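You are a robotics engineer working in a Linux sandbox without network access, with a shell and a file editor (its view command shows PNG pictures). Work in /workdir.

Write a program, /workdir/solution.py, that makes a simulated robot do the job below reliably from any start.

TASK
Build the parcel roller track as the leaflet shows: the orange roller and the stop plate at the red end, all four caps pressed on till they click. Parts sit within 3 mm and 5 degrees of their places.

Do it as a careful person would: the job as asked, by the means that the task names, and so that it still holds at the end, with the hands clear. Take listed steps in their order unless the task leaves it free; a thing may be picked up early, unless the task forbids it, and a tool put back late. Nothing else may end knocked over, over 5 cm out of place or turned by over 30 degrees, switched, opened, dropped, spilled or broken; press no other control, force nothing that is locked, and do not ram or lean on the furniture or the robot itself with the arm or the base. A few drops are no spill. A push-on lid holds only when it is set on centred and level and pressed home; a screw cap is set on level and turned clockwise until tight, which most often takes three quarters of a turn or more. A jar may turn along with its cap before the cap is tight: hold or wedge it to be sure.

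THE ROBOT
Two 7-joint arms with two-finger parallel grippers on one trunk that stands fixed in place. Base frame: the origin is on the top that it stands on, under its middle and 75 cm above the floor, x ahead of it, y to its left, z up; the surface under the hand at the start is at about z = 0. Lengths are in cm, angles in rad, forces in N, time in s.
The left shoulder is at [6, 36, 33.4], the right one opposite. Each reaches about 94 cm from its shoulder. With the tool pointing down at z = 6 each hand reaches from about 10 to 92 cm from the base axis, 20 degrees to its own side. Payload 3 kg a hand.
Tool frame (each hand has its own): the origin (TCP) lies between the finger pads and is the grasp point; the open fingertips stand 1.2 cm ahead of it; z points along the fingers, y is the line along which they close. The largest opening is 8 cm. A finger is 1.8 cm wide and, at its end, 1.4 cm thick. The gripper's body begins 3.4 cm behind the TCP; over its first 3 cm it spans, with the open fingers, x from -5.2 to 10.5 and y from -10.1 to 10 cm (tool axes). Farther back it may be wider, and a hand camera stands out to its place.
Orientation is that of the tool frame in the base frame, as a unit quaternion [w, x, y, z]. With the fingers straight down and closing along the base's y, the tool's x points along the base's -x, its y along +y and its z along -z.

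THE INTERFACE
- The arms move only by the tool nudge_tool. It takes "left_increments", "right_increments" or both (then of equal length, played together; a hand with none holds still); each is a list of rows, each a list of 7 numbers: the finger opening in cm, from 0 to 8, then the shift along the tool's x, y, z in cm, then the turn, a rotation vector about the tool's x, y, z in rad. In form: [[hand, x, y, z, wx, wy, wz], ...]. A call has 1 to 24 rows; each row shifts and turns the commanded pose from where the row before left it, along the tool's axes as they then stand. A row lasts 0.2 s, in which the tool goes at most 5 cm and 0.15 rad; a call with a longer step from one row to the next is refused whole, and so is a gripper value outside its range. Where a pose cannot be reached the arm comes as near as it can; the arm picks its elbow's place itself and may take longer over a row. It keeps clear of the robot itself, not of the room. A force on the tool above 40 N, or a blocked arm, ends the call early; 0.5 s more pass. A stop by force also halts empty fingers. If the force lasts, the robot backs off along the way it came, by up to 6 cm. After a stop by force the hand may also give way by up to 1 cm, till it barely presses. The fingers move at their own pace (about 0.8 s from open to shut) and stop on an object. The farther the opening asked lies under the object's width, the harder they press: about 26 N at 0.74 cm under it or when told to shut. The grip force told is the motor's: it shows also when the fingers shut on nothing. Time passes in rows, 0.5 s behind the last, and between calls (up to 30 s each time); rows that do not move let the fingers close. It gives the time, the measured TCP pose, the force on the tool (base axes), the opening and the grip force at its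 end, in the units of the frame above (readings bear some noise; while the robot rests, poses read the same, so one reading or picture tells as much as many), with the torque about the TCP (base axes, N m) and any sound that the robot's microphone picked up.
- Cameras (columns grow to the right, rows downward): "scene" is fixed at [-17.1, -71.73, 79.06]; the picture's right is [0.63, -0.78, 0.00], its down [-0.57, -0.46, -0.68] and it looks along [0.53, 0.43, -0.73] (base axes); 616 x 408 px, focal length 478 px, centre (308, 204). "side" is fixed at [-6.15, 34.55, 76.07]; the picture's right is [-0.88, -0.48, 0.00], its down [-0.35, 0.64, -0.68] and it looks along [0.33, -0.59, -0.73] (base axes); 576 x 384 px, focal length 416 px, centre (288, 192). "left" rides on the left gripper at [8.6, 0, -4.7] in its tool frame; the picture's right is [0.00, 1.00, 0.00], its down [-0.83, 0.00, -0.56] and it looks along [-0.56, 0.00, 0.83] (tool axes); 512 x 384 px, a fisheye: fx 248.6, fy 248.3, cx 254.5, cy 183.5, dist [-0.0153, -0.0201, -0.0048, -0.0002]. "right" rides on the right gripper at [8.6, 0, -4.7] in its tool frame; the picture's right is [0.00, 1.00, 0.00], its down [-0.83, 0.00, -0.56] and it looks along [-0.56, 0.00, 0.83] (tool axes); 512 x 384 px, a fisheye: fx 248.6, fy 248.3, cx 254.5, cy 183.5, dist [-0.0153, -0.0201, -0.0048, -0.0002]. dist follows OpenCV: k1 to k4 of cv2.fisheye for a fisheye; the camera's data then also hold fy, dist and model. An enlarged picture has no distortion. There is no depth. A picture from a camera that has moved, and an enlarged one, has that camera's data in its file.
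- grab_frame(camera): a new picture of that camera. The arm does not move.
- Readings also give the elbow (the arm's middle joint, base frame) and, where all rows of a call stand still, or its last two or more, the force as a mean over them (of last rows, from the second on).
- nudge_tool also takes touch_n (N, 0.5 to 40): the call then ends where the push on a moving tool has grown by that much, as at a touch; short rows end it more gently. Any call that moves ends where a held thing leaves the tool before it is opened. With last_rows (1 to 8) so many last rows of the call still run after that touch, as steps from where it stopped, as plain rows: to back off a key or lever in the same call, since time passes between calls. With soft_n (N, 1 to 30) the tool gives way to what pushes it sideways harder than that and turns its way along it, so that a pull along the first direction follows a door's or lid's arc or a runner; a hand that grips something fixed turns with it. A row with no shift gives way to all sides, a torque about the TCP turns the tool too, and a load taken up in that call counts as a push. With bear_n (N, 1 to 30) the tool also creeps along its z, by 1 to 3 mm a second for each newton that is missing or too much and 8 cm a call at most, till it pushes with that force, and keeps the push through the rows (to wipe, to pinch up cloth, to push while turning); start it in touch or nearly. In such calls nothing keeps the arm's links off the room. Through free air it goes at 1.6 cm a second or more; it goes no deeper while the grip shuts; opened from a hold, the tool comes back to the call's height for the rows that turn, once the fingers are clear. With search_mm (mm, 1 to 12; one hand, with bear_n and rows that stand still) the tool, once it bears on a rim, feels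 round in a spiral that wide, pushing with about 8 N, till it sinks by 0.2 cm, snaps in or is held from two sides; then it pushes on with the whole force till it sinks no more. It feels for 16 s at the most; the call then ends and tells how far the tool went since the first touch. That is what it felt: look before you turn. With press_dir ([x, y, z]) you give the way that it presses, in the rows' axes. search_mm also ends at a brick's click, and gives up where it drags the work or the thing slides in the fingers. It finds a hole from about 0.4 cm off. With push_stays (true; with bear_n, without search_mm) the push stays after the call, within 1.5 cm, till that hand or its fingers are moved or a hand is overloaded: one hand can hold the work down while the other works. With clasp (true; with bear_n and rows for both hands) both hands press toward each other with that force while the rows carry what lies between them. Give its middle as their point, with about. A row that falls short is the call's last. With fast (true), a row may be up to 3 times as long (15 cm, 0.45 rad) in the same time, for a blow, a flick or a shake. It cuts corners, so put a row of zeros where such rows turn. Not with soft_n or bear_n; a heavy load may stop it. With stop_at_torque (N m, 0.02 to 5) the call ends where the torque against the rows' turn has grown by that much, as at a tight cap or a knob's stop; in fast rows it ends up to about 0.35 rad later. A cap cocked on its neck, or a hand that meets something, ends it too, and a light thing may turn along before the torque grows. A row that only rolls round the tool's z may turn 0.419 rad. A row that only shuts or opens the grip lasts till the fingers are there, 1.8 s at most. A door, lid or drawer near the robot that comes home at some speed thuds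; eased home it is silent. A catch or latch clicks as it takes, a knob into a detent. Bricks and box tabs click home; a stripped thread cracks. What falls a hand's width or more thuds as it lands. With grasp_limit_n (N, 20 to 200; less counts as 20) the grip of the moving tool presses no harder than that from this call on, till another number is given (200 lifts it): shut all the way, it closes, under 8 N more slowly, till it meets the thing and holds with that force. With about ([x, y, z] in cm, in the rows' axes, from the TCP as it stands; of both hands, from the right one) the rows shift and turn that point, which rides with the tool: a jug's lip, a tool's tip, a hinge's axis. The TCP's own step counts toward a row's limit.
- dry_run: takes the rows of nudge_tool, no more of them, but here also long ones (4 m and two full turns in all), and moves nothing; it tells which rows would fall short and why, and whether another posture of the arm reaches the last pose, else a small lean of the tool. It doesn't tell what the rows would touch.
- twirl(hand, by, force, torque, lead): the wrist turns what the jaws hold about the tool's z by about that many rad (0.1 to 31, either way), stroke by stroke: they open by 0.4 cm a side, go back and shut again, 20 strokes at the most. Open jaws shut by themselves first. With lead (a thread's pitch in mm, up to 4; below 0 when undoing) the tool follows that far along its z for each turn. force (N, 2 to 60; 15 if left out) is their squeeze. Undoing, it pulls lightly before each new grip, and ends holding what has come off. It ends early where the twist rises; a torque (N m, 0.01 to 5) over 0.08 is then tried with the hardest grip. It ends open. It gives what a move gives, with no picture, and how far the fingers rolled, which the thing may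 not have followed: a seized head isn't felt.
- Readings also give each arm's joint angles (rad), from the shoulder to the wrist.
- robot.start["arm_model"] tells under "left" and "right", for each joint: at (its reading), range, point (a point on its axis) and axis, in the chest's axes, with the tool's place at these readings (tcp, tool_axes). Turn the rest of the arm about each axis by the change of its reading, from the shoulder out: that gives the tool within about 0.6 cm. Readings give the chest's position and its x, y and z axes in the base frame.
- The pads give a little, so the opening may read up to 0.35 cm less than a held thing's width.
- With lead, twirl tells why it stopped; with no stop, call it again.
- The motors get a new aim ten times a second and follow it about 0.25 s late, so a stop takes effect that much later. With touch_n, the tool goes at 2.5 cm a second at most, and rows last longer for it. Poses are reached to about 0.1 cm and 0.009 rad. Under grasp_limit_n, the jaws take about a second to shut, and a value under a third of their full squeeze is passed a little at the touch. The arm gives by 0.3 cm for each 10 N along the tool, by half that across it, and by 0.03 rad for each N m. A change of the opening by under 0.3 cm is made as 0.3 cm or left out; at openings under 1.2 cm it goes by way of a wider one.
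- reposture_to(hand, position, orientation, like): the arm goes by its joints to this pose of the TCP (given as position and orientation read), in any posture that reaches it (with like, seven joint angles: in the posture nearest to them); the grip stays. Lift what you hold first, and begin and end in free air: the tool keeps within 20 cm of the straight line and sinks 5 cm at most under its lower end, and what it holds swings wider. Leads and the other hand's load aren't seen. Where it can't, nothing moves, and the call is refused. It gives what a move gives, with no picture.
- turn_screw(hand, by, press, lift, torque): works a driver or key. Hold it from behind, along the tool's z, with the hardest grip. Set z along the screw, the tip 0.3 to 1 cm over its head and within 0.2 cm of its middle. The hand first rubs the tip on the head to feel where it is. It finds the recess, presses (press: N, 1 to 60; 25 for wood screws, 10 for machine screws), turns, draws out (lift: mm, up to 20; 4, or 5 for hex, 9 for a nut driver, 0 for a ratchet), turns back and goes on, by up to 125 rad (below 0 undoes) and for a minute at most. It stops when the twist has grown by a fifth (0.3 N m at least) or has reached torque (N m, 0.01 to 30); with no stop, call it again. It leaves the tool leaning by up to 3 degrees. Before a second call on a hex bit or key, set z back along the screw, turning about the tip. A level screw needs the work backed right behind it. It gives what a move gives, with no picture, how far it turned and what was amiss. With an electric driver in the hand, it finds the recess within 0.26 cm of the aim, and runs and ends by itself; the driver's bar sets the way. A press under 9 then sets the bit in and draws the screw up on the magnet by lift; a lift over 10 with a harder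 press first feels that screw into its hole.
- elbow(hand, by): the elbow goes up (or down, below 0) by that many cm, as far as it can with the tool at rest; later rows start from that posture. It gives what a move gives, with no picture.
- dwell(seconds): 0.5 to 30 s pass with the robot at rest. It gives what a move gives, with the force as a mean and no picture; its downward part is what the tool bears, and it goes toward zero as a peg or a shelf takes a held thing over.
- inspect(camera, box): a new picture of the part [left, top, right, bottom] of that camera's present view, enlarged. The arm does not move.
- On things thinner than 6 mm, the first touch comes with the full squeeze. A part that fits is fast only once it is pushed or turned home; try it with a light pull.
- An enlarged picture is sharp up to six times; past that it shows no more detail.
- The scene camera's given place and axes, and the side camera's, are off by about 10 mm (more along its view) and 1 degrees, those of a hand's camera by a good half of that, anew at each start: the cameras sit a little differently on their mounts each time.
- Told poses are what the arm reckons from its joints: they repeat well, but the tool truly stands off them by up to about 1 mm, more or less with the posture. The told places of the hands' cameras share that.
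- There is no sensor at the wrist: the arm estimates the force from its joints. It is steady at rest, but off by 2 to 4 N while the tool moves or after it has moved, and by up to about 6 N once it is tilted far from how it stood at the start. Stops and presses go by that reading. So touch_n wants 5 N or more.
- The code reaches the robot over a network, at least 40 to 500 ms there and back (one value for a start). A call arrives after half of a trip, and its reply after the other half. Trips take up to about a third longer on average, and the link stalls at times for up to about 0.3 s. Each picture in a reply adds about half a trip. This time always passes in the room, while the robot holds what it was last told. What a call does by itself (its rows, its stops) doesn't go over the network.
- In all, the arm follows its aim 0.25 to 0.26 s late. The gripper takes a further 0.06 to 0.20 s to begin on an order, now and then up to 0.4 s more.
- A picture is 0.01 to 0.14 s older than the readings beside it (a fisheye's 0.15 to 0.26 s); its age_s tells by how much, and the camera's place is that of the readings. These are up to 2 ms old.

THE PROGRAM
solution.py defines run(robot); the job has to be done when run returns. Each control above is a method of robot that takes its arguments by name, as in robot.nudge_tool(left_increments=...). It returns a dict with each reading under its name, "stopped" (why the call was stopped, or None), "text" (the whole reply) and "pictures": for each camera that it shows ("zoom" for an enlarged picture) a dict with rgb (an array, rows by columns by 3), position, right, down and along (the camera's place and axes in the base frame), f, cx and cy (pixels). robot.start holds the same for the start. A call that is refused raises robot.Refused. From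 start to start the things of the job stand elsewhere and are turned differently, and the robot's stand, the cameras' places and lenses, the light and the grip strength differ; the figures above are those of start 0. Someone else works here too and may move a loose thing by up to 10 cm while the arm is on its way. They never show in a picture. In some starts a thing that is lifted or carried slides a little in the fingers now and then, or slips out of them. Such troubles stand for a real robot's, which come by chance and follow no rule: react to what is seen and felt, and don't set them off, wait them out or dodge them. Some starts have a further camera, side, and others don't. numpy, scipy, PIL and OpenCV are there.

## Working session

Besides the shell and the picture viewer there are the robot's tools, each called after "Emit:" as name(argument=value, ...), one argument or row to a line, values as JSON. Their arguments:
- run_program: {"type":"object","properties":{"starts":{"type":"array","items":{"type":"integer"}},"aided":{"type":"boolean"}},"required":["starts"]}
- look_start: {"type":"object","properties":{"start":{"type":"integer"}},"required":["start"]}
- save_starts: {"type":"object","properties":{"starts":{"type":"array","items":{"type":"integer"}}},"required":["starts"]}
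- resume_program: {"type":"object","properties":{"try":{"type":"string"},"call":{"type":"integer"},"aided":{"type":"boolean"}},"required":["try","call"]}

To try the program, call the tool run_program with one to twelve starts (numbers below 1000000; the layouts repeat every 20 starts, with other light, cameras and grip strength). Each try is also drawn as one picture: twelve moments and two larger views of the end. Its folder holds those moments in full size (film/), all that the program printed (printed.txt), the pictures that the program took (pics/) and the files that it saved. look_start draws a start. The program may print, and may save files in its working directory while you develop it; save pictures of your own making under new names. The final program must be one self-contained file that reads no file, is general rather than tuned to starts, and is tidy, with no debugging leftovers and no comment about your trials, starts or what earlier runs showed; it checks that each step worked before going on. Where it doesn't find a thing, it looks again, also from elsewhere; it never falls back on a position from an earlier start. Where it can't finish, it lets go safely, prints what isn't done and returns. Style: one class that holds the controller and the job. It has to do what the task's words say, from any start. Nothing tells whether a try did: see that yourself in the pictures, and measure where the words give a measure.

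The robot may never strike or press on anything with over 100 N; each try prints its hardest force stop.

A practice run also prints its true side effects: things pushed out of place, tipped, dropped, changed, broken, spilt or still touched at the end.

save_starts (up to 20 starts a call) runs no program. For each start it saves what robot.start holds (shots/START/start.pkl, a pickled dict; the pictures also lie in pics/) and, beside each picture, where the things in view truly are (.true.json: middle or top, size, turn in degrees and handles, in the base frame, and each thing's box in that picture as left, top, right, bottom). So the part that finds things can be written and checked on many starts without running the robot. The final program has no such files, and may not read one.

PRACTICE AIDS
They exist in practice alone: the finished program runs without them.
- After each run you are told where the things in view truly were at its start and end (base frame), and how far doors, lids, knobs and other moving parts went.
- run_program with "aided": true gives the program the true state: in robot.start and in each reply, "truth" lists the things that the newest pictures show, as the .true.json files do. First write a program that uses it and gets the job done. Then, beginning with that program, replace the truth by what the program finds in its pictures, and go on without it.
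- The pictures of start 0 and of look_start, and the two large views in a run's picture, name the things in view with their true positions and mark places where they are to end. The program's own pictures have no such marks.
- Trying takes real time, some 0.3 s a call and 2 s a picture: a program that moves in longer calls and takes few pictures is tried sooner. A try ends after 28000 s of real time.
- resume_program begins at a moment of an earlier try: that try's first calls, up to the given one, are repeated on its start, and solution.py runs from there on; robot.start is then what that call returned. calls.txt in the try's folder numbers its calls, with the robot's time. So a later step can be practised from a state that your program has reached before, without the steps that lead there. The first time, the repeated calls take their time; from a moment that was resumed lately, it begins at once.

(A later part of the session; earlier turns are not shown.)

```bash
cd /workdir && cat src/b_vis.py src/c_find.py src/z_dev.py mk.sh
```

```text
# ------------------------------------------------------------------------------- pictures

# Colour classes in log chromaticity: direction (degrees), its tolerance, least strength.
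HUES = {"red": (-10, 18, 0.55), "orange": (-49, 15, 0.65), "yellow": (-79, 14, 0.68),
        "green": (-149, 22, 0.33), "blue": (135, 25, 0.3)}


def chroma(rgb):
    logs = np.log(rgb + 4)
    return np.stack([logs[..., 0] - logs[..., 1], logs[..., 2] - logs[..., 1]], axis=-1)


def white_of(rgb):
    """The colour of white things (gripper, paper) in a picture."""
    pixels = rgb.reshape(-1, 3)
    pixels = pixels[pixels.max(axis=1) < 250]
    least = pixels.min(axis=1)
    return np.median(pixels[least > np.percentile(least, 93)], axis=0)


def ramp_up(value, middle, width):
    return np.clip(0.5 + (value - middle) / width, 0, 1)


def likeness(rgb, colour, white):
    """How well pixels match a colour class, from 0 to 1."""
    tint = chroma(rgb) - chroma(white)
    strength = np.linalg.norm(tint, axis=-1)
    if colour in HUES:
        direction, tolerance, least = HUES[colour]
        angle = np.degrees(np.arctan2(tint[..., 1], tint[..., 0]))
        off = np.abs((angle - direction + 180) % 360 - 180)
        return ramp_up(strength, least, 0.2) * ramp_up(-off, -tolerance, 10)
    plain = ramp_up(tint[..., 1], -0.14, 0.12) * ramp_up(-strength, -0.33, 0.12)
    if colour == "black":
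        light = rgb.mean(axis=-1) / white.mean()
        return ramp_up(tint[..., 1], -0.2, 0.12) * ramp_up(-strength, -0.33, 0.12) \
            * ramp_up(-light, -0.36, 0.14)
    return plain


def make_view(picture, hand, opening, mount, white=None):
    """A picture with its camera pose, corrected for how the camera sits on its mount."""
    told = np.eye(4)
    told[:3] = np.array([picture[key] for key in ("right", "down", "along", "position")]).T
    told[:3, :3] = Rotation.from_matrix(told[:3, :3]).as_matrix()
    rgb = cv2.GaussianBlur(np.asarray(picture["rgb"], np.float32), (0, 0), 0.8)
    return Record(rgb=rgb, told=told, pose=told @ mount, hand=hand,
                  gripper=gripper(hand, opening),
                  focal=np.array([picture["f"], picture.get("fy", picture["f"])]),
                  centre=np.array([picture["cx"], picture["cy"]]),
                  bend=picture["dist"] if picture.get("model") == "fisheye" else None,
                  white=white_of(rgb) if white is None else white)


def project(view, points, pose=None):
    local = apply(inverse(view.pose if pose is None else pose), points)
    if view.bend is None:
        flat = local[:, :2] / np.maximum(local[:, 2:], 1e-3)
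    else:
        radius = np.linalg.norm(local[:, :2], axis=1) + 1e-9
        angle = np.arctan2(radius, local[:, 2])
        bent = angle * np.polyval([*view.bend[::-1], 1], np.minimum(angle, 1.3) ** 2)
        flat = local[:, :2] * (bent / radius)[:, None]
    return view.centre + view.focal * flat


def in_picture(view, pixels, border=4):
    height, width = view.rgb.shape[:2]
    inside = ((pixels >= border) & (pixels < np.array([width, height]) - border)).all(axis=1)
    if view.bend is not None:
        inside &= np.linalg.norm(pixels - view.centre, axis=1) < 0.98 * view.focal[0]
    return inside


def colours_at(view, pixels):
    """Samples the picture at a two-dimensional array of pixel places."""
    return cv2.remap(view.rgb, pixels.astype(np.float32), None, cv2.INTER_LINEAR,
                     borderMode=cv2.BORDER_REPLICATE)


def visible_edges(view, body, others, limit=450):
    """Edge samples of the body that the view shows: outlines, creases and marks."""
    eye = place_of(view.pose)
    found = []
    for item in body:
        shape, axes = item.shape, item.pose[:3, :3].T
        sight = apply(inverse(item.pose), eye) - shape.points
        sight /= np.linalg.norm(sight, axis=1, keepdims=True)
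        one, two = (shape.one * sight).sum(axis=1), (shape.two * sight).sum(axis=1)
        outline = (one > 0) != (two > 0)
        keep = outline | (shape.sharp & (one > 0.1) & (two > 0.1))
        outward = shape.outward
        if "metal" in shape.colours:    # its sides mirror what is around, so only tops count
            first, second = shape.one @ axes[:, 2] > 0.7, shape.two @ axes[:, 2] > 0.7
            keep = outline = (first & (one > 0.1)) | (second & (two > 0.1))
            outward = np.where((first != second)[:, None],
                               np.where(first[:, None], shape.two, shape.one), outward)
        found.append((apply(item.pose, shape.points[keep]), shape.tangents[keep] @ axes,
                      outward[keep] @ axes, shape.colours[keep], outline[keep]))
    points, tangents, outward, colours, outline = map(np.concatenate, zip(*found))
    pixels = project(view, points)
    keep = np.flatnonzero(in_picture(view, pixels))
    keep = keep[~hidden(eye, points[keep], body, -0.02)]
    keep = keep[~hidden(eye, points[keep], [*view.gripper, *others], 0.08)]
    if len(keep) > limit:
        keep = keep[np.linspace(0, len(keep) - 1, limit).astype(int)]
    points, pixels = points[keep], pixels[keep]
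    slopes = np.stack([project(view, points + 0.01 * axis) - pixels for axis in np.eye(3)], 2) / 0.01
    run = np.einsum("nij,nj->ni", slopes, tangents[keep])
    normals = np.c_[-run[:, 1], run[:, 0]] / (np.linalg.norm(run, axis=1, keepdims=True) + 1e-9)
    pull = np.einsum("ni,nij->nj", normals, slopes)
    side = np.where((pull * outward[keep]).sum(axis=1) < 0, -1, 1)[:, None]
    return Record(points=points, pixels=pixels, normals=normals * side, pull=pull * side,
                  colours=colours[keep], outline=outline[keep])


def edge_candidates(view, edges, reach, count=4):
    """The likeliest edges along each sample's normal: their offsets (px) and weights."""
    steps = np.arange(-np.ceil(reach) - 3, np.ceil(reach) + 3.1, 0.5)
    line = edges.pixels[:, None] + steps[:, None] * edges.normals[:, None]
    aside = 1.2 * edges.normals[:, None, ::-1] * [-1, 1]
    profile = sum(colours_at(view, line + k * aside) for k in (-1, 0, 1)) / 3
    contrast = np.linalg.norm(profile[:, 4:] - profile[:, :-4], axis=2)
    before, here, after = contrast[:, 3:-5], contrast[:, 4:-4], contrast[:, 5:-3]
    weights = here ** 2 / (here ** 2 + (5 + 0.06 * profile[:, 6:-6].mean(axis=2)) ** 2)
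    weights *= (here > before) & (here >= after) & (weights > 0.15)
    for colour in set(edges.colours) - {""}:
        rows = edges.colours == colour
        weights[rows] *= 0.15 + 0.85 * likeness(profile[rows, 1:-11], colour, view.white)
    offsets = steps[6:-6] + 0.25 * (before - after) / np.minimum(before - 2 * here + after, -1e-6)
    best = np.argsort(-weights, axis=1)[:, :count]
    weights = np.take_along_axis(weights, best, 1)
    return np.take_along_axis(offsets, best, 1) * (weights > 0), weights


def consensus(rates, offsets, weights, prior, starts, blurs):
    """Climbs from each start to the step that most edges agree on; returns the best one."""
    def agreement(steps, blur):
        misses = offsets - (steps @ rates.T)[:, :, None]
        return weights * np.exp(-0.5 * (misses / blur) ** 2)

    def merit(steps, blur):
        votes = np.log(agreement(steps, blur).max(axis=2) + 0.15).sum(axis=1)
        return votes - ((steps - prior) ** 2).sum(axis=1)

    steps = starts[np.argsort(-merit(starts, blurs[0]))[:24]]
    for blur in blurs:
        agree = agreement(steps, blur)
        total = (agree.sum(axis=2) + 0.15) * max(1.0, blur) ** 2
        normal = (rates.T * (agree.sum(axis=2) / total)[:, None]) @ rates + np.eye(len(prior))
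        right = ((agree * offsets).sum(axis=2) / total) @ rates + prior
        steps = np.linalg.solve(normal, right[:, :, None])[:, :, 0]
    best = np.argmax(merit(steps, blurs[-1]))
    return steps[best], agreement(steps[best:best + 1], blurs[-1])[0]


def fit(views, body, others, spread, frame=None):
    """Moves a rigid group of things so that its edges meet those in the views.

    `spread` tells how uncertain the pose is, as shifts and turns in the axes of `frame`
    (by default the base axes at the first thing). The result holds the correcting motion,
    the first thing's new pose, the share of edges that were found and the matches.
    """
    frame = shift(*place_of(body[0].pose)) if frame is None else frame
    scale = np.r_[spread, 0.25]                 # the last one: outlines seem grown by blur (px)
    random = np.random.default_rng(0)
    state, result = np.zeros(7), Record(move=np.eye(4), pose=body[0].pose, support=0.0, seen=0)
    for wide in (1.0, 0.3, 0.0):
        moved = [thing(item.shape, result.move @ item.pose) for item in body]
        pivot = apply(result.move, place_of(frame))
        found = []
        for view in views:
            edges = visible_edges(view, moved, others)
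            if len(edges.points) < 8:
                continue
            rates = np.c_[edges.pull @ frame[:3, :3],
                          np.cross(edges.points - pivot, edges.pull) @ frame[:3, :3],
                          edges.outline] * scale
            reach = min(2.2 * wide * np.percentile(np.linalg.norm(rates, axis=1), 90), 40) + 3
            offsets, weights = edge_candidates(view, edges, reach)
            offsets -= (edges.outline * state[6] * scale[6])[:, None]
            found.append(Record(view=view, edges=edges, rates=rates, offsets=offsets,
                                weights=weights, reach=reach))
        if not found:
            return result
        rates, offsets, weights = (np.vstack([getattr(f, key) for f in found])
                                   for key in ("rates", "offsets", "weights"))
        starts = wide * random.normal(size=(int(400 * wide) + 1, 7))
        starts[0] = 0
        first = max(1.2, np.mean([f.reach for f in found]) / 6)
        blurs = np.r_[np.geomspace(first, 1.0, 8), 0.8, 0.8]
        step, agree = consensus(rates, offsets, weights, -state, starts, blurs)
        state += step
        matched = apply(inverse(result.pose), np.vstack([f.edges.points for f in found]))
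        result.move = frame @ motion(state[:6] * scale[:6]) @ inverse(frame)
        result.pose = result.move @ body[0].pose
    outline = np.concatenate([f.edges.outline for f in found])
    offset = np.take_along_axis(offsets, agree.argmax(axis=1)[:, None], 1) + \
        (outline * state[6] * scale[6])[:, None]
    normals = np.vstack([f.edges.normals for f in found])
    good = agree.max(axis=1) > 0.15
    pixels = np.vstack([f.edges.pixels for f in found]) + offset * normals
    result.matches = Record(points=matched[good], pixels=pixels[good], normals=normals[good])
    result.support, result.seen = good[outline].mean() if outline.any() else 0.0, len(good)
    return result


def calibrate(views, matches, bed_pose):
    """Finds how the camera sits on its mount, and where the bed lies, from several views."""
    wobble = np.array([0.04, 0.04, 0.04, 0.001, 0.001, 0.001])   # of the told poses
    spread = np.r_[0.6, 0.6, 0.6, 0.02, 0.02, 0.02, 2, 2, 0.3, 0.005, 0.005, 0.1]

    def misses(state):
        mount, bed = motion(state[:6] * spread[:6]), bed_pose @ motion(state[6:12] * spread[6:])
        rows = []
        for view, match, error in zip(views, matches, state[12:].reshape(-1, 6)):
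            pixels = project(view, apply(bed, match.points), view.told @ mount @ motion(error * wobble))
            miss = ((pixels - match.pixels) * match.normals).sum(axis=1)
            rows.append(miss / (1 + miss ** 2) ** 0.25)
        return np.concatenate([*rows, state])

    state = least_squares(misses, np.zeros(12 + 6 * len(views)), method="lm").x
    return motion(state[:6] * spread[:6]), bed_pose @ motion(state[6:12] * spread[6:])


# ----------------------------------------------------------------------------------- parts

SAME = [np.eye(4)]
END_FOR_END = [np.eye(4), turn("z", 180)]
ROLLED = [flip @ turn("x", angle) for angle in (0, -20, 20) for flip in END_FOR_END]
SPUN = [turn("z", angle) for angle in range(0, 360, 15)]
PAD_MIDDLE = 0.3        # ahead of the TCP
FINGER_TIP = 1.2


def side_grips(width, offsets, heights, pitches, leans=(0,)):
    """Grips across a part's y axis, as tool poses in its frame; first choices cost least.

    A thin part may be taken with the hand leaning, and then lines up with the pads.
    """
    grips = []
    for x, z, pitch, lean in product(offsets, heights, pitches, leans):
        angled = hand_pose((0, 0, 0), 0, pitch) @ shift(z=-PAD_MIDDLE)
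        cost = 0.06 * x ** 2 + 2 * abs(z - heights[0]) + 0.04 * abs(pitch - pitches[0]) + 0.15 * abs(lean)
        grips.append(Record(cost=cost, width=width, hold=shift(x, 0, z) @ angled,
                            take=shift(x, 0, z) @ turn("x", lean) @ angled))
    return grips


def ramp_grips():
    """One finger tip takes the low face, the other pad the high one."""
    def pose(x, yaw, lean):
        tip = 1.15 * np.cos(np.radians(lean)) - 2.1 * np.sin(np.radians(lean))
        return shift(x, 0, 0.4) @ turn("x", lean) @ hand_pose((0, 0, 0), yaw) @ shift(z=tip - FINGER_TIP)

    return [Record(cost=0.1 * x ** 2 + 0.15 * lean, hold=pose(x, yaw, 0), take=pose(x, yaw, lean),
                   width=4.2 * np.cos(np.radians(lean)) + 2.3 * np.sin(np.radians(lean)))
            for x, yaw, lean in product(np.arange(-3.5, 3.6, 0.7), (0, 180), range(0, 25, 3))]


def kind(name, shape, colour, block, twins=SAME, grips=(), entry=0.0):
    """`block` is the length, width and height that the part shows, `twins` are the turns that
    leave it unchanged, and `entry` is the height over its seat where it meets the track."""
    return Record(name=name, shape=shape, colour=colour, block=block, twins=twins, grips=grips,
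                  entry=entry)


LONG_OFFSETS = (0, 1.5, -1.5, 2.3, -2.3, 3.2, -3.2, 4.5, -4.5)
ROLLER_GRIPS = side_grips(2.5, (0, 1, -1, 2, -2), (0.1, 0.35, 0.6), (30, 35, 22, 12))
BED = kind("bed", bed_shape(), "grey", (31, 15.1, BED_THICKNESS))
LEAFLET = kind("leaflet", leaflet_shape(), "grey", (42, 5, 0.2))
RAIL = kind("rail", rail_shape(), "metal", (28.6, 1.4, 2.8), END_FOR_END,
            side_grips(1.4, LONG_OFFSETS, (0.6, 0.85), (33, 36, 29, 24)), PIN_TOP)
BAR = kind("guide bar", bar_shape(), "yellow", (28.6, 1.4, 2.2), END_FOR_END,
           side_grips(1.4, LONG_OFFSETS, (0.4, 0.6), (33, 36, 29, 24)), PIN_TOP - 2.8)
BLUE_ROLLER = kind("blue roller", roller_shape("blue"), "blue", (10, 2.2, 2.5), ROLLED,
                   ROLLER_GRIPS, 2.15)
ORANGE_ROLLER = kind("orange roller", roller_shape("orange"), "orange", (10, 2.2, 2.5), ROLLED,
                     ROLLER_GRIPS, 2.15)
PLATE = kind("stop plate", plate_shape(), "red", (10, 0.7, 6.2), END_FOR_END,
             side_grips(0.6, (0, 1, 2, 3), (2.3, 2.6), (28, 33, 22), (0, 4, -4, 8, -8)), 2.8)
RAMP = kind("ramp", ramp_shape(), "green", (10, 4.2, 3.1), SAME, ramp_grips(), 2.8)
CAP = kind("cap", cap_shape(), "black", (1.8, 1.8, 1.7), SPUN,
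           side_grips(2.0, (0,), (0.6,), (30, 22, 37, 44, 50, 56)), 1.2)


def steps_of_leaflet(near):
    """Each part and its seat in the bed's frame, in the order of the leaflet.

    `near` is the sign of the side that lies toward the robot.
    """
    rows = near * RAIL_GAP, -near * RAIL_GAP
    across = turn("z", -90)
    steps = [(RAIL, shift(0, y, 1.4)) for y in rows]
    steps += [(ORANGE_ROLLER, shift(SLOTS[5], 0, 1.9) @ across)]
    steps += [(BLUE_ROLLER, shift(x, 0, 1.9) @ across) for x in SLOTS[4:0:-1]]
    steps += [(RAMP, shift(SLOTS[0] - 1.1, 0, 1.55) @ across), (PLATE, shift(SLOTS[6], 0, 3.1) @ across)]
    steps += [(BAR, shift(0, y, 3.9)) for y in rows]
    steps += [(CAP, shift(x, y, 5.85)) for y in rows for x in (PIN_REACH, -PIN_REACH)]
    return [Record(kind=part, seat=seat, part=None) for part, seat in steps]


def misfit(part_kind, pose, goal):
    """How far the ends of a part are from where they should be, in the goal's axes."""
    ends = np.outer((-1, 1), (part_kind.shape.bounds.corners[:, 0].max(), 0, 0))
    if part_kind is CAP:
        ends = np.array([(0, 0, -0.85), (0, 0, 0.85)])
    return np.abs(apply(inverse(goal) @ pose, ends) - ends).max(axis=0)


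# ------------------------------------------------------------------------------ searching

SEARCH_AREA = (8.0, 60.0, -80.0, 36.0)      # x from, to, y from, to
CELL = 0.25


def evidence(views, colour, levels, blockers):
    """A map from above of where a block between two levels could have the given colour."""
    x0, x1, y0, y1 = SEARCH_AREA
    xs, ys = np.meshgrid(np.arange(x0, x1, CELL), np.arange(y0, y1, CELL))
    total, weight = np.full(xs.shape, 0.003), np.full(xs.shape, 0.01)
    for view in views:
        match, known = np.ones(xs.shape), np.ones(xs.shape)
        for z in levels:
            points = np.stack([xs, ys, np.full(xs.shape, z)], axis=2)
            pixels = project(view, points.reshape(-1, 3))
            known *= in_picture(view, pixels).reshape(xs.shape)
            rgb = colours_at(view, pixels.reshape(*xs.shape, 2))
            match = np.minimum(match, likeness(rgb, colour, view.white))
        coarse = points[1::3, 1::3]
        covered = hidden(place_of(view.pose), coarse.reshape(-1, 3), [*view.gripper, *blockers], 0.2)
        covered = np.float32(covered.reshape(coarse.shape[:2]))
        known *= cv2.resize(covered, xs.shape[::-1]) < 0.1
        known *= (25 / np.linalg.norm(points - place_of(view.pose), axis=2)) ** 3
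        total += known * match
        weight += known
    return np.float32(total / weight), xs, ys


def block_places(views, colour, size, floor, blockers, count):
    """The likeliest poses of a coloured block that lies on a level."""
    length, width, height = size
    levels = floor + height * np.array([1.0] if colour == "metal" else [0.8, 0.2])
    shown, xs, ys = evidence(views, colour, levels, blockers)
    half = np.ceil((np.hypot(length, width) / 2 + 1.5) / CELL)
    across, down = np.meshgrid(*[np.arange(-half, half + 1) * CELL] * 2)
    best, angles = np.full(shown.shape, -1.0), np.zeros(shown.shape)
    for angle in np.arange(0, np.pi, 1.0 / length):
        a = np.abs(across * np.cos(angle) + down * np.sin(angle)) - length / 2
        b = np.abs(down * np.cos(angle) - across * np.sin(angle)) - width / 2
        inside = ramp_up(-np.maximum(a, b), 0, CELL)
        ring = np.abs(np.maximum(a, b) - 0.8) < 0.5
        score = cv2.filter2D(shown, -1, inside / inside.sum() - 0.8 * ring / ring.sum())
        angles[score > best] = angle
        best = np.maximum(best, score)
    places = []
    while len(places) < count and best.max() > 0.25:
        at = np.unravel_index(np.argmax(best), best.shape)
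        pose = shift(xs[at], ys[at], floor + height / 2) @ turn("z", np.degrees(angles[at]))
        places.append(pose)
        local = apply(inverse(pose), np.stack([xs, ys, 0 * xs], axis=2))
        best[(np.abs(local[..., 0]) < 0.7 * length + 0.3) & (np.abs(local[..., 1]) < width / 2 + 0.9)] = -1
    return places


def best_views(views, point, count):
    """The views that show a point from nearest."""
    showing = [view for view in views if in_picture(view, project(view, [point]), 15)[0]]
    return sorted(showing, key=lambda view: np.linalg.norm(place_of(view.pose) - point))[:count]


# ---- development wrapper
import sys as _sys, pickle as _pk, time as _tm, traceback as _tb
_B=[None]; _TR=[None]
def _f(a,n=2): return '['+' '.join(('%.'+str(n)+'f')%x for x in np.ravel(a))+']'
def _ps(T): return _f(place_of(T))+_f(hand_angles(T),0)
def _truth(item):
    T=_TR[0]
    if not T or not hasattr(item,'kind'): return ''
    key={'rail':'rail','guide bar':'bar','blue roller':'blue','orange roller':'orange','stop plate':'stop','ramp':'ramp','cap':'cap'}[item.kind.name]
    T=[t for t in T if key in t['name']]
    if not T: return ' T none'
    t=min(T,key=lambda t:np.linalg.norm(t['centre']-place_of(item.pose)))
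    return ' T%s y%s t%s'%(t['centre'],t['yaw'],t['tilt'])
class _Robot:
    def __init__(s,r): s.r=r; s.start=r.start; s.Refused=r.Refused; s.n=0; s.rec=[('start',{},r.start)]
    def __getattr__(s,name):
        def call(**k):
            s.n+=1
            try: out=getattr(s.r,name)(**k)
            except s.Refused as e: print('  #%d REFUSED'%s.n,name,str(e)[:200]); s.rec.append((name,k,str(e))); raise
            s.rec.append((name,k,out))
            if out.get('truth'): T=out['truth']; _TR[0]=T['things'] if isinstance(T,dict) else T
            if name=='dry_run':
                if 'every row is in reach' not in out['text']: print('  #%d dry'%s.n,out['text'][:260].replace('\n',' '))
            elif name not in('grab_frame','inspect'):
                ex=[l for l in out['text'].split('\n') if not l.startswith(('left','right_','right joints','chest','clock','stops so far'))]
                ex=' '.join(ex).replace('the force on the tool changed by as much as was asked','TOUCH').split('; the commanded')[0]
                p=_B[0].pose_of.__func__(Record(reading=out),'right')
                print('  #%d %.0fs %s F%s op%.2f/%.0f J%s %s'%(s.n,out['clock'],_ps(p),_f(out['right_contact_force'],0),out['right_opening'],out['right_grip_force'],_f(out['right_joint angles'],1),ex[:300]))
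            return out
        return call
def _wrap(name,after):
    f=getattr(TrackBuilder,name,None)
    if f is None: return
    def g(s,*a,**k):
        t=_tm.process_time(); _FITS.clear()
        try: r=f(s,*a,**k)
        except RuntimeError as e:
            if not getattr(e,'told',0): print('!!',name,'#%d'%s.robot.n,e,' '.join(_FITS[-6:])); e.told=1
            raise
        m=after(s,r,*a)
        if m is not None: print(name,m,'(%.1fs)'%(_tm.process_time()-t) if _tm.process_time()-t>1.5 else '')
        return r
    setattr(TrackBuilder,name,g)
_FITS=[]; _fit=fit
def fit(*a,**k):
    r=_fit(*a,**k); _FITS.append('%.2f/%d'%(r.support,r.seen)); return r
def _pp(p): return '%s%s y%.1f t%.1f'%(p.kind.name if hasattr(p,'kind') else '',_f(place_of(p.pose)),heading(p.pose),np.degrees(np.arccos(np.clip(p.pose[2,2],-1,1))))
_wrap('find_bed',lambda s,r:_pp(s.bed)+' mount'+_f(step_of(s.mount),3))
_wrap('survey',lambda s,r,*a:'leaflet '+(_pp(s.leaflet) if s.leaflet else 'NONE')+'; '+'; '.join(_pp(p) for p in s.parts if not any(p is t.part for t in s.steps)))
_wrap('locate_track',lambda s,r,*a:' '.join(_FITS)+' '+_pp(s.bed))
_wrap('locate_held',lambda s,r,*a:' '.join(_FITS)+' '+_pp(s.held)+' grip'+_f(place_of(s.grip))+_f(hand_angles(inverse(s.grip)),1)+_truth(s.held))
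_wrap('workable_plan',lambda s,r,*a:'NONE' if r is None else '%s cost %.1f take%s put%s hold%s'%(_pp(r.part),r.cost,_ps(r.part.pose@r.twin@r.grip.take),_ps(r.put@r.grip.hold),_f(place_of(inverse(r.grip.hold)))))
_wrap('pick',lambda s,r,p:'%s %s %s'%(r,' '.join(_FITS),_truth(p.part)))
_wrap('insert',lambda s,r,seat,*a:'%s h%.2f'%(r,s.height_over(seat)))
_wrap('press_home',lambda s,r,seat,*a:'%s h%.2f %s'%(r,s.height_over(seat),s.sounds))
_wrap('seated',lambda s,r,p,seat,*a:'%s %s %s off%s%s'%(r,' '.join(_FITS),_pp(p),_f(misfit(p.kind,p.pose,s.bed.pose@seat)),_truth(p)))
for _n in ('travel','align','place','do_step'): _wrap(_n,lambda *a:None)
def run(robot):
    real=_sys.stdout; _sys.stdout=open('log.txt','w',buffering=1); R=_Robot(robot); b=TrackBuilder(R); _B[0]=b; t=_tm.time()
    try: b.build()
    except Exception: _tb.print_exc(file=_sys.stdout)
    print('cpu %.0f real %.0f'%(_tm.process_time(),_tm.time()-t))
    if not hasattr(robot,'replay'): _pk.dump(R.rec,open('rec.pkl','wb'))
    _sys.stdout=real
    print('done',sum(s.part is not None for s in b.steps),'/15',*[l[:110] for l in open('log.txt') if l.startswith(('!!','Not','Trace'))][:8])
#!/bin/bash
cd /workdir; cat src/a_geo.py src/b_vis.py src/c_find.py src/d_job.py > main.py; if [ "$1" = final ]; then cp main.py solution.py; else cat main.py src/z_dev.py > solution.py; fi; python -c "
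import time;t=time.time();import solution;print('import',round(time.time()-t,1))"
```

Emit:
run_program(
  starts=[0],
  aided=true,
)

```text
start 0: the program ran to its end; ended at 355 s after 270 calls; force stops 0; side effects: track guide1 is still touched; picture: runs/015_start0/film.png
truly, at the start (base frame, cm): slotted rail middle [29.8, -4.0, 2.0], turned 0.0 degrees; yellow guide bar middle [29.8, 6.4, 1.7], turned 0.0 degrees; slotted rail middle [29.8, 1.2, 2.0], turned 0.0 degrees; yellow guide bar middle [29.8, 11.6, 1.7], turned 0.0 degrees; blue roller middle [22.4, -45.6, 2.1], turned -90.0 degrees; blue roller middle [22.4, -58.6, 2.1], turned -90.0 degrees; blue roller middle [37.2, -45.6, 2.1], turned -90.0 degrees; blue roller middle [37.2, -52.1, 2.1], turned -90.0 degrees; orange brake roller middle [22.4, -52.1, 2.1], turned -90.0 degrees; red stop plate middle [40.3, -13.5, 3.9], turned 0.0 degrees; green ramp middle [39.2, -33.0, 2.2], turned 0.0 degrees; push cap middle [34.8, -10.0, 1.5], turned -90.0 degrees; push cap middle [36.8, -21.0, 1.5], turned 55.0 degrees; push cap middle [34.8, -32.5, 1.5], turned -90.0 degrees; push cap middle [33.6, -35.8, 1.5], turned 94.0 degrees; track leaflet middle [55.2, -24.0, 13.3], turned -90.0 degrees
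truly, at the end (base frame, cm): slotted rail middle [29.4, -24.1, 2.8], turned 90.0 degrees; yellow guide bar middle [29.8, 6.4, 1.7], turned 0.0 degrees; slotted rail middle [17.8, -24.0, 2.8], turned 90.0 degrees; yellow guide bar middle [17.9, -23.7, 10.2], turned 90.0 degrees; blue roller middle [23.6, -15.4, 3.3], turned -90.0 degrees; blue roller middle [23.6, -24.1, 3.3], turned -90.0 degrees; blue roller middle [23.6, -19.8, 3.3], turned -90.0 degrees; blue roller middle [23.5, -28.4, 3.3], turned -90.0 degrees; orange brake roller middle [23.6, -32.7, 3.3], turned -90.0 degrees; red stop plate middle [23.9, -35.7, 5.4], turned -90.0 degrees; green ramp middle [23.6, -11.4, 3.0], turned -90.0 degrees; push cap middle [34.8, -10.0, 1.5], turned -90.0 degrees; push cap middle [36.8, -21.0, 1.5], turned 55.0 degrees; push cap middle [34.8, -32.5, 1.5], turned -90.0 degrees; push cap middle [33.6, -35.8, 1.5], turned 93.0 degrees; track bed middle [23.6, -24.0, 4.1], turned -90.0 degrees
done 9 /15 !! place #270 the part does not go into its seat 1.00/183
 Not done: the part does not go into its seat ['guide bar', 'guide bar', 'cap', 'cap', 'cap', 'cap']
```

```bash
cd /workdir && cut -c1-260 runs/015_start0/log.txt | sed -n 1,110p
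```

```text
  #1 1s [33.01 -29.98 32.00][-0 20 -0] F[0 0 -0] op8.01/0 J[0.1 -0.6 0.1 2.6 0.1 1.5 0.1] 
  #2 6s [32.99 -30.01 32.00][-0 20 -0] F[0 0 -0] op8.01/0 J[0.1 -0.6 0.1 2.6 0.1 1.5 0.1] 
  #4 8s [35.99 -23.95 26.03][0 34 0] F[2 -0 1] op8.01/0 J[0.1 -0.2 0.2 2.5 0.2 1.5 0.2] 
  #7 11s [30.87 -24.01 18.29][0 34 0] F[-0 0 2] op8.01/0 J[0.1 -0.2 0.2 2.7 0.2 1.2 0.2] 
  #10 12s [29.34 -25.48 14.78][-0 45 18] F[0 1 0] op8.01/0 J[0.1 -0.1 0.1 2.7 0.4 1.2 -0.0] 
  #13 15s [29.88 -13.01 20.88][30 20 -20] F[-1 -1 -1] op8.01/0 J[0.4 -0.2 0.5 2.6 -0.1 1.2 0.3] 
  #16 18s [24.97 -17.56 18.29][95 34 0] F[0 -1 0] op8.01/0 J[0.5 -0.4 0.5 2.8 -0.2 1.1 -0.5] 
  #19 20s [23.35 -13.28 14.21][99 58 -1] F[0 -1 -1] op8.01/0 J[0.6 0.2 0.6 2.5 -0.5 1.5 -0.1] 
  #22 23s [31.50 -18.48 17.93][70 30 22] F[0 2 -1] op8.01/0 J[0.2 -0.1 0.4 2.5 0.0 1.3 -0.6] 
find_bed [23.54 -24.10 1.49] y-90.0 t0.2 mount[-0.297 0.240 0.379 -0.008 0.004 0.003] (2.3s)
  #25 28s [36.07 -24.01 25.95][0 34 0] F[-0 1 -1] op8.01/0 J[0.0 -0.2 0.2 2.5 0.2 1.5 0.2] 
  #28 31s [35.94 4.06 25.95][0 34 0] F[1 -0 -1] op8.01/0 J[0.3 0.2 0.5 2.0 0.3 1.4 0.7] 
  #31 36s [35.85 -51.95 26.18][-0 34 -0] F[-1 0 -2] op8.01/0 J[-0.2 -0.2 -0.1 2.5 -0.2 1.4 -0.3] 
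survey leaflet [46.83 -24.46 0.20] y-90.3 t0.2; stop plate[40.27 -13.62 4.05] y90.3 t0.5; ramp[39.15 -33.10 2.33] y-90.3 t0.0; guide bar[29.74 11.38 1.96] y-0.0 t0.1; guide bar[29.70 6.26 1.91] y-0.2 t0.3; rail[29.74 1.04 2.21] y-0.0 t0.0; rail[29.75 -4.09 2.1
workable_plan rail[29.74 1.04 2.21] y-0.0 t0.0 cost 1.9 take[33.11 1.04 3.31][-0 33 0] put[17.70 -20.73 4.01][90 33 0] hold[2.22 0.00 2.76] 
  #35 48s [33.33 0.99 9.29][-0 33 -0] F[1 -0 0] op2.49/0 J[0.3 0.4 0.5 2.2 0.3 1.0 0.6] 
  #37 50s [33.19 1.16 6.74][0 33 0] F[1 0 -0] op2.49/0 J[0.4 0.5 0.4 2.2 0.3 0.9 0.6] 
  #38 52s [33.23 1.01 3.27][0 33 0] F[1 -1 -0] op2.49/0 J[0.4 0.6 0.4 2.2 0.2 0.8 0.6] 
  #39 53s [33.23 1.02 3.28][0 33 0] F[1 0 -0] op1.38/26 J[0.4 0.6 0.4 2.2 0.2 0.8 0.6] 
  #40 55s [33.25 0.99 5.75][0 33 0] F[0 1 -4] op1.38/26 J[0.4 0.5 0.4 2.2 0.3 0.9 0.6] 
pick True 1.00/296  T[29.8, 1.0, 4.5] y0.0 t1 
  #42 60s [17.70 -20.71 11.62][90 33 1] F[1 0 -4] op1.38/25 J[0.6 -0.3 0.6 3.0 -0.1 0.9 -0.4] 
locate_held 1.00/221 1.00/221 rail[17.66 -23.87 10.32] y90.0 t3.2 grip[1.94 0.02 2.81][-0.1 36.2 0.1] T[17.7, -23.7, 10.1] y90.0 t3 
locate_track 0.95/450 [23.60 -24.13 1.53] y-90.1 t0.1 
  #44 62s [17.80 -20.88 10.69][90 36 -0] F[-1 -0 -4] op1.38/26 J[0.5 -0.2 0.7 3.0 -0.1 0.9 -0.3] 
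locate_held 1.00/221 rail[17.76 -24.14 9.53] y90.0 t0.2 grip[1.95 0.03 2.85][-0.2 36.0 -0.0] T[17.8, -24.0, 9.4] y90.0 t0 
locate_track 0.97/450 [23.56 -24.14 1.52] y-90.1 t0.1 
  #46 64s [17.76 -20.89 10.66][90 36 0] F[-0 -1 -4] op1.38/26 J[0.5 -0.2 0.7 3.0 -0.1 0.9 -0.3] 
locate_held 1.00/221 rail[17.75 -24.12 9.51] y90.0 t0.2 grip[1.93 0.01 2.84][0.0 36.1 0.1] T[17.7, -24.0, 9.3] y90.0 t1 
locate_track 0.99/450 [23.61 -24.13 1.53] y-90.1 t0.1 
  #48 66s [17.72 -20.91 9.36][90 36 0] F[1 0 -4] op1.38/26 J[0.5 -0.2 0.7 3.0 -0.2 0.9 -0.3] 
locate_held 1.00/221 rail[17.69 -24.14 8.22] y90.0 t0.1 grip[1.93 0.02 2.83][0.0 36.3 0.0] T[17.7, -24.0, 8.0] y90.0 t0 
  #50 70s [17.83 -20.82 4.17][90 36 0] F[-1 -0 -3] op1.38/26 J[0.4 0.2 0.6 2.9 -0.6 0.7 0.0] stopped in row 18 (right hand): TOUCH
insert True h0.10 
  #51 71s [17.83 -20.83 4.18][90 36 0] F[-1 -0 -1] op1.89/0 J[0.4 0.2 0.6 2.9 -0.6 0.7 0.0] 
  #52 73s [17.77 -20.82 9.14][90 36 0] F[-0 1 -2] op1.89/0 J[0.5 -0.1 0.7 3.0 -0.2 0.9 -0.3] 
seated True 1.00/263 rail[17.79 -24.06 2.96] y89.8 t0.2 off[0.06 0.04 0.08] T[17.8, -23.9, 2.8] y90.0 t0 
workable_plan rail[29.75 -4.09 2.12] y-0.1 t0.2 cost 1.8 take[31.39 -4.09 2.98][-0 29 0] put[29.46 -22.50 3.80][90 29 -0] hold[1.02 0.00 1.55] 
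  #56 79s [31.49 -4.10 8.95][-0 29 -0] F[-1 -1 -0] op2.49/0 J[0.3 0.3 0.5 2.4 0.3 0.8 0.5] 
  #58 80s [31.38 -4.05 6.53][-0 29 -0] F[0 -1 -0] op2.49/0 J[0.3 0.4 0.5 2.4 0.3 0.8 0.5] 
  #59 83s [31.49 -4.08 3.00][-0 29 -0] F[1 -1 0] op2.49/0 J[0.3 0.5 0.4 2.4 0.2 0.7 0.5] 
  #60 84s [31.49 -4.07 3.01][-0 29 -0] F[1 -1 0] op1.41/26 J[0.3 0.5 0.4 2.4 0.2 0.7 0.5] 
  #61 86s [31.42 -4.07 5.56][-0 29 -0] F[1 0 -4] op1.41/26 J[0.3 0.4 0.5 2.4 0.3 0.7 0.5] 
pick True 1.00/275  T[29.7, -4.0, 4.5] y0.0 t0 
  #63 91s [29.50 -22.55 11.22][89 29 -0] F[0 -0 -3] op1.41/26 J[0.3 -0.2 0.5 2.9 -0.5 0.8 -0.5] 
locate_held 0.98/170 0.98/170 rail[29.47 -24.36 10.35] y89.5 t0.5 grip[1.17 0.02 1.63][0.1 28.9 0.1] T[29.5, -24.2, 10.2] y90.0 t0 
locate_track 1.00/450 [23.57 -24.15 1.48] y-90.0 t0.0 
  #65 93s [29.41 -22.34 10.36][90 29 0] F[-0 -1 -2] op1.41/26 J[0.2 -0.1 0.5 2.9 -0.5 0.7 -0.4] 
locate_held 0.98/170 rail[29.36 -24.16 9.50] y90.0 t0.1 grip[1.19 0.05 1.63][0.1 28.8 0.2] T[29.4, -24.0, 9.3] y90.0 t0 
locate_track 0.99/450 [23.53 -24.15 1.48] y-90.0 t0.1 
  #67 95s [29.46 -22.28 9.01][90 29 0] F[0 -1 -2] op1.41/25 J[0.2 -0.0 0.5 2.9 -0.6 0.7 -0.4] 
locate_held 0.98/170 rail[29.42 -24.09 8.14] y90.1 t0.4 grip[1.16 0.03 1.64][0.0 28.9 0.1] T[29.4, -23.9, 8.0] y90.0 t1 
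  #69 100s [29.43 -22.31 3.82][90 29 0] F[-2 -1 3] op1.41/26 J[0.2 0.2 0.4 2.8 -0.9 0.7 -0.1] 
insert True h0.08 
  #70 101s [29.42 -22.33 3.83][90 29 0] F[-2 -0 -1] op1.89/0 J[0.2 0.2 0.4 2.8 -0.9 0.7 -0.1] 
  #71 103s [29.42 -22.25 8.63][90 29 0] F[-0 1 -1] op1.89/0 J[0.2 -0.0 0.5 2.9 -0.6 0.7 -0.4] 
seated True 0.99/256 rail[29.40 -24.15 2.96] y90.1 t0.2 off[0.01 0.02 0.15] T[29.4, -24.0, 2.8] y90.0 t0 
workable_plan orange roller[22.26 -52.17 2.29] y0.1 t0.0 cost 1.9 take[22.41 -52.17 2.90][0 30 0] put[23.69 -32.74 4.01][-0 30 -0] hold[-0.17 0.00 0.60] 
  #75 109s [22.49 -52.20 8.82][0 30 0] F[1 1 0] op3.60/0 J[-0.5 -0.1 -0.2 2.9 -0.5 0.8 -0.2] 
  #77 110s [22.52 -52.19 6.23][0 30 -0] F[1 -1 -0] op3.60/0 J[-0.5 0.0 -0.2 2.9 -0.5 0.7 -0.2] 
  #78 113s [22.53 -52.15 2.70][0 30 0] F[1 -1 0] op3.60/0 J[-0.5 0.2 -0.2 2.9 -0.5 0.6 -0.1] 
  #79 114s [22.53 -52.10 2.71][0 30 0] F[2 1 0] op2.40/26 J[-0.5 0.2 -0.2 2.9 -0.5 0.6 -0.1] 
  #80 116s [22.51 -52.16 5.19][0 30 0] F[-0 -0 -2] op2.40/26 J[-0.5 0.1 -0.2 2.9 -0.5 0.6 -0.2] 
pick True 0.96/219  T[22.4, -52.2, 4.6] y-90.0 t90 
  #82 120s [23.73 -32.72 7.47][0 30 0] F[0 -1 -1] op2.40/26 J[-0.8 -0.2 1.1 3.0 0.4 0.8 -0.2] 
locate_held 0.99/122 0.97/122 orange roller[23.56 -32.81 6.95] y-0.3 t1.5 grip[-0.12 -0.09 0.54][0.9 31.3 1.0] T[23.6, -32.7, 6.9] y-90.0 t90 
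locate_track 0.99/450 [23.55 -24.07 1.49] y-90.0 t0.3 
  #84 122s [23.79 -32.60 6.45][1 31 1] F[0 -0 -1] op2.40/26 J[-0.9 -0.1 1.1 3.0 0.3 0.7 -0.1] 
locate_held 0.93/123 orange roller[23.62 -32.65 5.92] y-0.2 t0.4 grip[-0.13 -0.06 0.54][1.0 31.1 1.5] T[23.6, -32.6, 5.8] y-90.0 t89 
locate_track 0.94/450 [23.58 -24.08 1.48] y-90.0 t0.3 
  #86 126s [23.77 -32.65 3.89][1 31 1] F[0 -0 -0] op2.40/26 J[-0.9 0.2 0.9 3.0 -0.2 0.6 0.2] stopped in row 13 (right hand): TOUCH
insert True h-0.01 
  #87 127s [23.77 -32.64 3.88][1 31 1] F[0 -0 0] op2.91/0 J[-0.9 0.2 0.9 3.0 -0.2 0.6 0.2] 
  #88 129s [23.71 -32.65 8.89][1 31 1] F[0 -0 -2] op2.91/0 J[-0.8 -0.3 1.1 3.0 0.5 0.9 -0.3] 
seated True 0.99/198 orange roller[23.65 -32.71 3.16] y0.3 t0.1 off[0.07 0.06 0.24] T[23.6, -32.6, 3.3] y-90.0 t90 
workable_plan blue roller[37.11 -52.17 2.23] y-0.3 t0.1 cost 2.9 take[36.26 -52.17 2.84][-0 30 0] put[22.74 -28.39 3.99][-0 30 0] hold[-1.04 0.00 0.10] 
  #92 133s [36.33 -52.12 8.84][-0 30 0] F[2 0 -1] op3.60/0 J[-1.3 0.3 0.9 2.5 -0.5 1.0 -0.0] 
  #94 135s [36.35 -52.17 6.08][0 30 -0] F[0 -0 -1] op3.60/0 J[-1.3 0.4 0.8 2.5 -0.6 1.0 0.1] 
  #95 138s [36.33 -52.20 2.70][-0 30 -0] F[1 -0 1] op3.60/0 J[-1.2 0.5 0.7 2.5 -0.7 0.9 0.2] 
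  #96 138s [36.33 -52.10 2.71][-0 30 0] F[1 3 1] op2.40/27 J[-1.2 0.5 0.7 2.5 -0.7 0.9 0.2] 
  #97 140s [36.37 -52.20 5.13][-0 30 -0] F[-0 -0 -2] op2.40/26 J[-1.3 0.4 0.8 2.5 -0.6 1.0 0.1] 
pick True 0.95/215  T[37.2, -52.2, 4.5] y-90.0 t90 
  #99 145s [22.74 -28.40 7.58][0 30 0] F[-1 1 -1] op2.40/26 J[-0.8 -0.3 1.3 3.0 0.6 0.8 -0.2] 
locate_held 0.91/114 0.92/115 blue roller[23.59 -28.45 6.84] y0.4 t2.6 grip[-1.11 -0.05 0.21][-0.0 27.9 0.9] T[23.6, -28.4, 7.0] y-90.0 t90 
locate_track 0.92/450 [23.58 -24.19 1.47] y-90.0 t0.5 
  #101 146s [22.68 -28.52 6.65][0 28 1] F[1 1 -1] op2.40/26 J[-0.8 -0.2 1.3 3.0 0.7 0.8 -0.2] 
locate_held 0.77/139 blue roller[23.59 -28.50 5.95] y0.3 t1.5 grip[-1.14 0.02 0.18][0.1 27.0 1.8] T[23.5, -28.5, 6.1] y-90.0 t92 
locate_track 0.94/450 [23.60 -24.14 1.51] y-90.0 t0.7 
  #103 150s [22.68 -28.43 3.95][1 28 3] F[2 0 3] op2.40/26 J[-1.4 -0.2 2.0 3.0 0.8 0.7 -0.3] 
insert True h-0.12 
  #104 151s [22.68 -28.44 3.86][0 28 2] F[1 -0 -0] op2.91/0 J[-1.4 -0.2 2.0 3.0 0.9 0.7 -0.3] 
  #105 153s [22.67 -28.41 8.88][0 28 2] F[1 -0 -0] op2.91/0 J[-0.7 -0.5 1.3 3.0 0.9 1.0 -0.4] 
seated True 0.98/178 blue roller[23.54 -28.48 3.24] y-0.2 t0.6 off[0.07 0.04 0.14] T[23.5, -28.4, 3.3] y-90.0 t90 
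workable_plan blue roller[22.35 -58.66 2.28] y0.4 t0.1 cost 2.6 take[22.50 -58.66 2.89][0 30 0] put[23.77 -24.16 4.02][0 30 1] hold[-0.17 0.00 0.60] 
  #109 158s [22.47 -58.74 8.81][1 30 0] F[-0 1 0] op3.60/0 J[-2.3 -0.4 1.6 2.9 0.0 0.7 -0.8] 
  #111 159s [22.51 -58.57 6.13][0 30 0] F[0 0 0] op3.60/0 J[-2.5 -0.4 1.9 2.8 0.1 0.6 -0.7] 
  #112 162s [22.52 -58.68 2.80][0 30 0] F[1 0 -0] op3.60/0 J[-2.7 -0.5 2.2 2.8 0.4 0.5 -0.9] 
  #113 163s [22.53 -58.61 2.81][0 30 0] F[2 2 -0] op2.40/26 J[-2.7 -0.5 2.2 2.8 0.4 0.5 -0.9] 
  #114 165s [22.48 -58.71 5.27][0 30 0] F[0 -0 -2] op2.40/26 J[-2.5 -0.5 2.0 2.8 0.3 0.6 -0.9] 
pick True 0.96/219  T[22.4, -58.7, 4.6] y-90.0 t90 
  #116 170s [23.53 -24.12 7.39][0 30 0] F[-1 1 -3] op2.40/26 J[-0.9 -0.5 1.6 2.9 1.0 1.1 -0.3] 
locate_held 0.89/122 0.89/122 blue roller[23.39 -24.22 6.78] y-0.1 t1.2 grip[-0.19 -0.11 0.60][0.6 31.7 0.5] T[23.4, -24.1, 6.7] y-90.0 t89 
locate_track 0.76/450 [23.59 -24.20 1.53] y-90.0 t0.6 
  #118 171s [23.83 -24.19 6.61][1 32 1] F[-1 0 -1] op2.40/26 J[-1.1 -0.5 1.7 2.9 1.0 1.1 -0.3] 
locate_held 0.86/123 blue roller[23.67 -24.24 6.05] y0.0 t0.8 grip[-0.16 -0.06 0.56][0.6 31.4 0.7] T[23.6, -24.2, 5.9] y-90.0 t88 
locate_track 0.76/450 [23.61 -24.21 1.46] y-90.1 t0.5 
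  #120 175s [23.73 -24.15 3.99][1 32 1] F[-0 -2 3] op2.40/26 J[-1.2 -0.6 1.9 2.9 1.1 1.0 -0.4] stopped in row 13 (right hand): TOUCH
insert True h0.07 
  #121 176s [23.74 -24.15 3.98][1 32 1] F[-0 -2 0] op2.91/0 J[-1.2 -0.6 1.9 2.8 1.1 1.0 -0.4] 
  #122 178s [23.72 -24.14 8.98][1 32 1] F[1 1 -1] op2.91/0 J[-0.9 -0.5 1.5 2.9 0.9 1.1 -0.3] 
```

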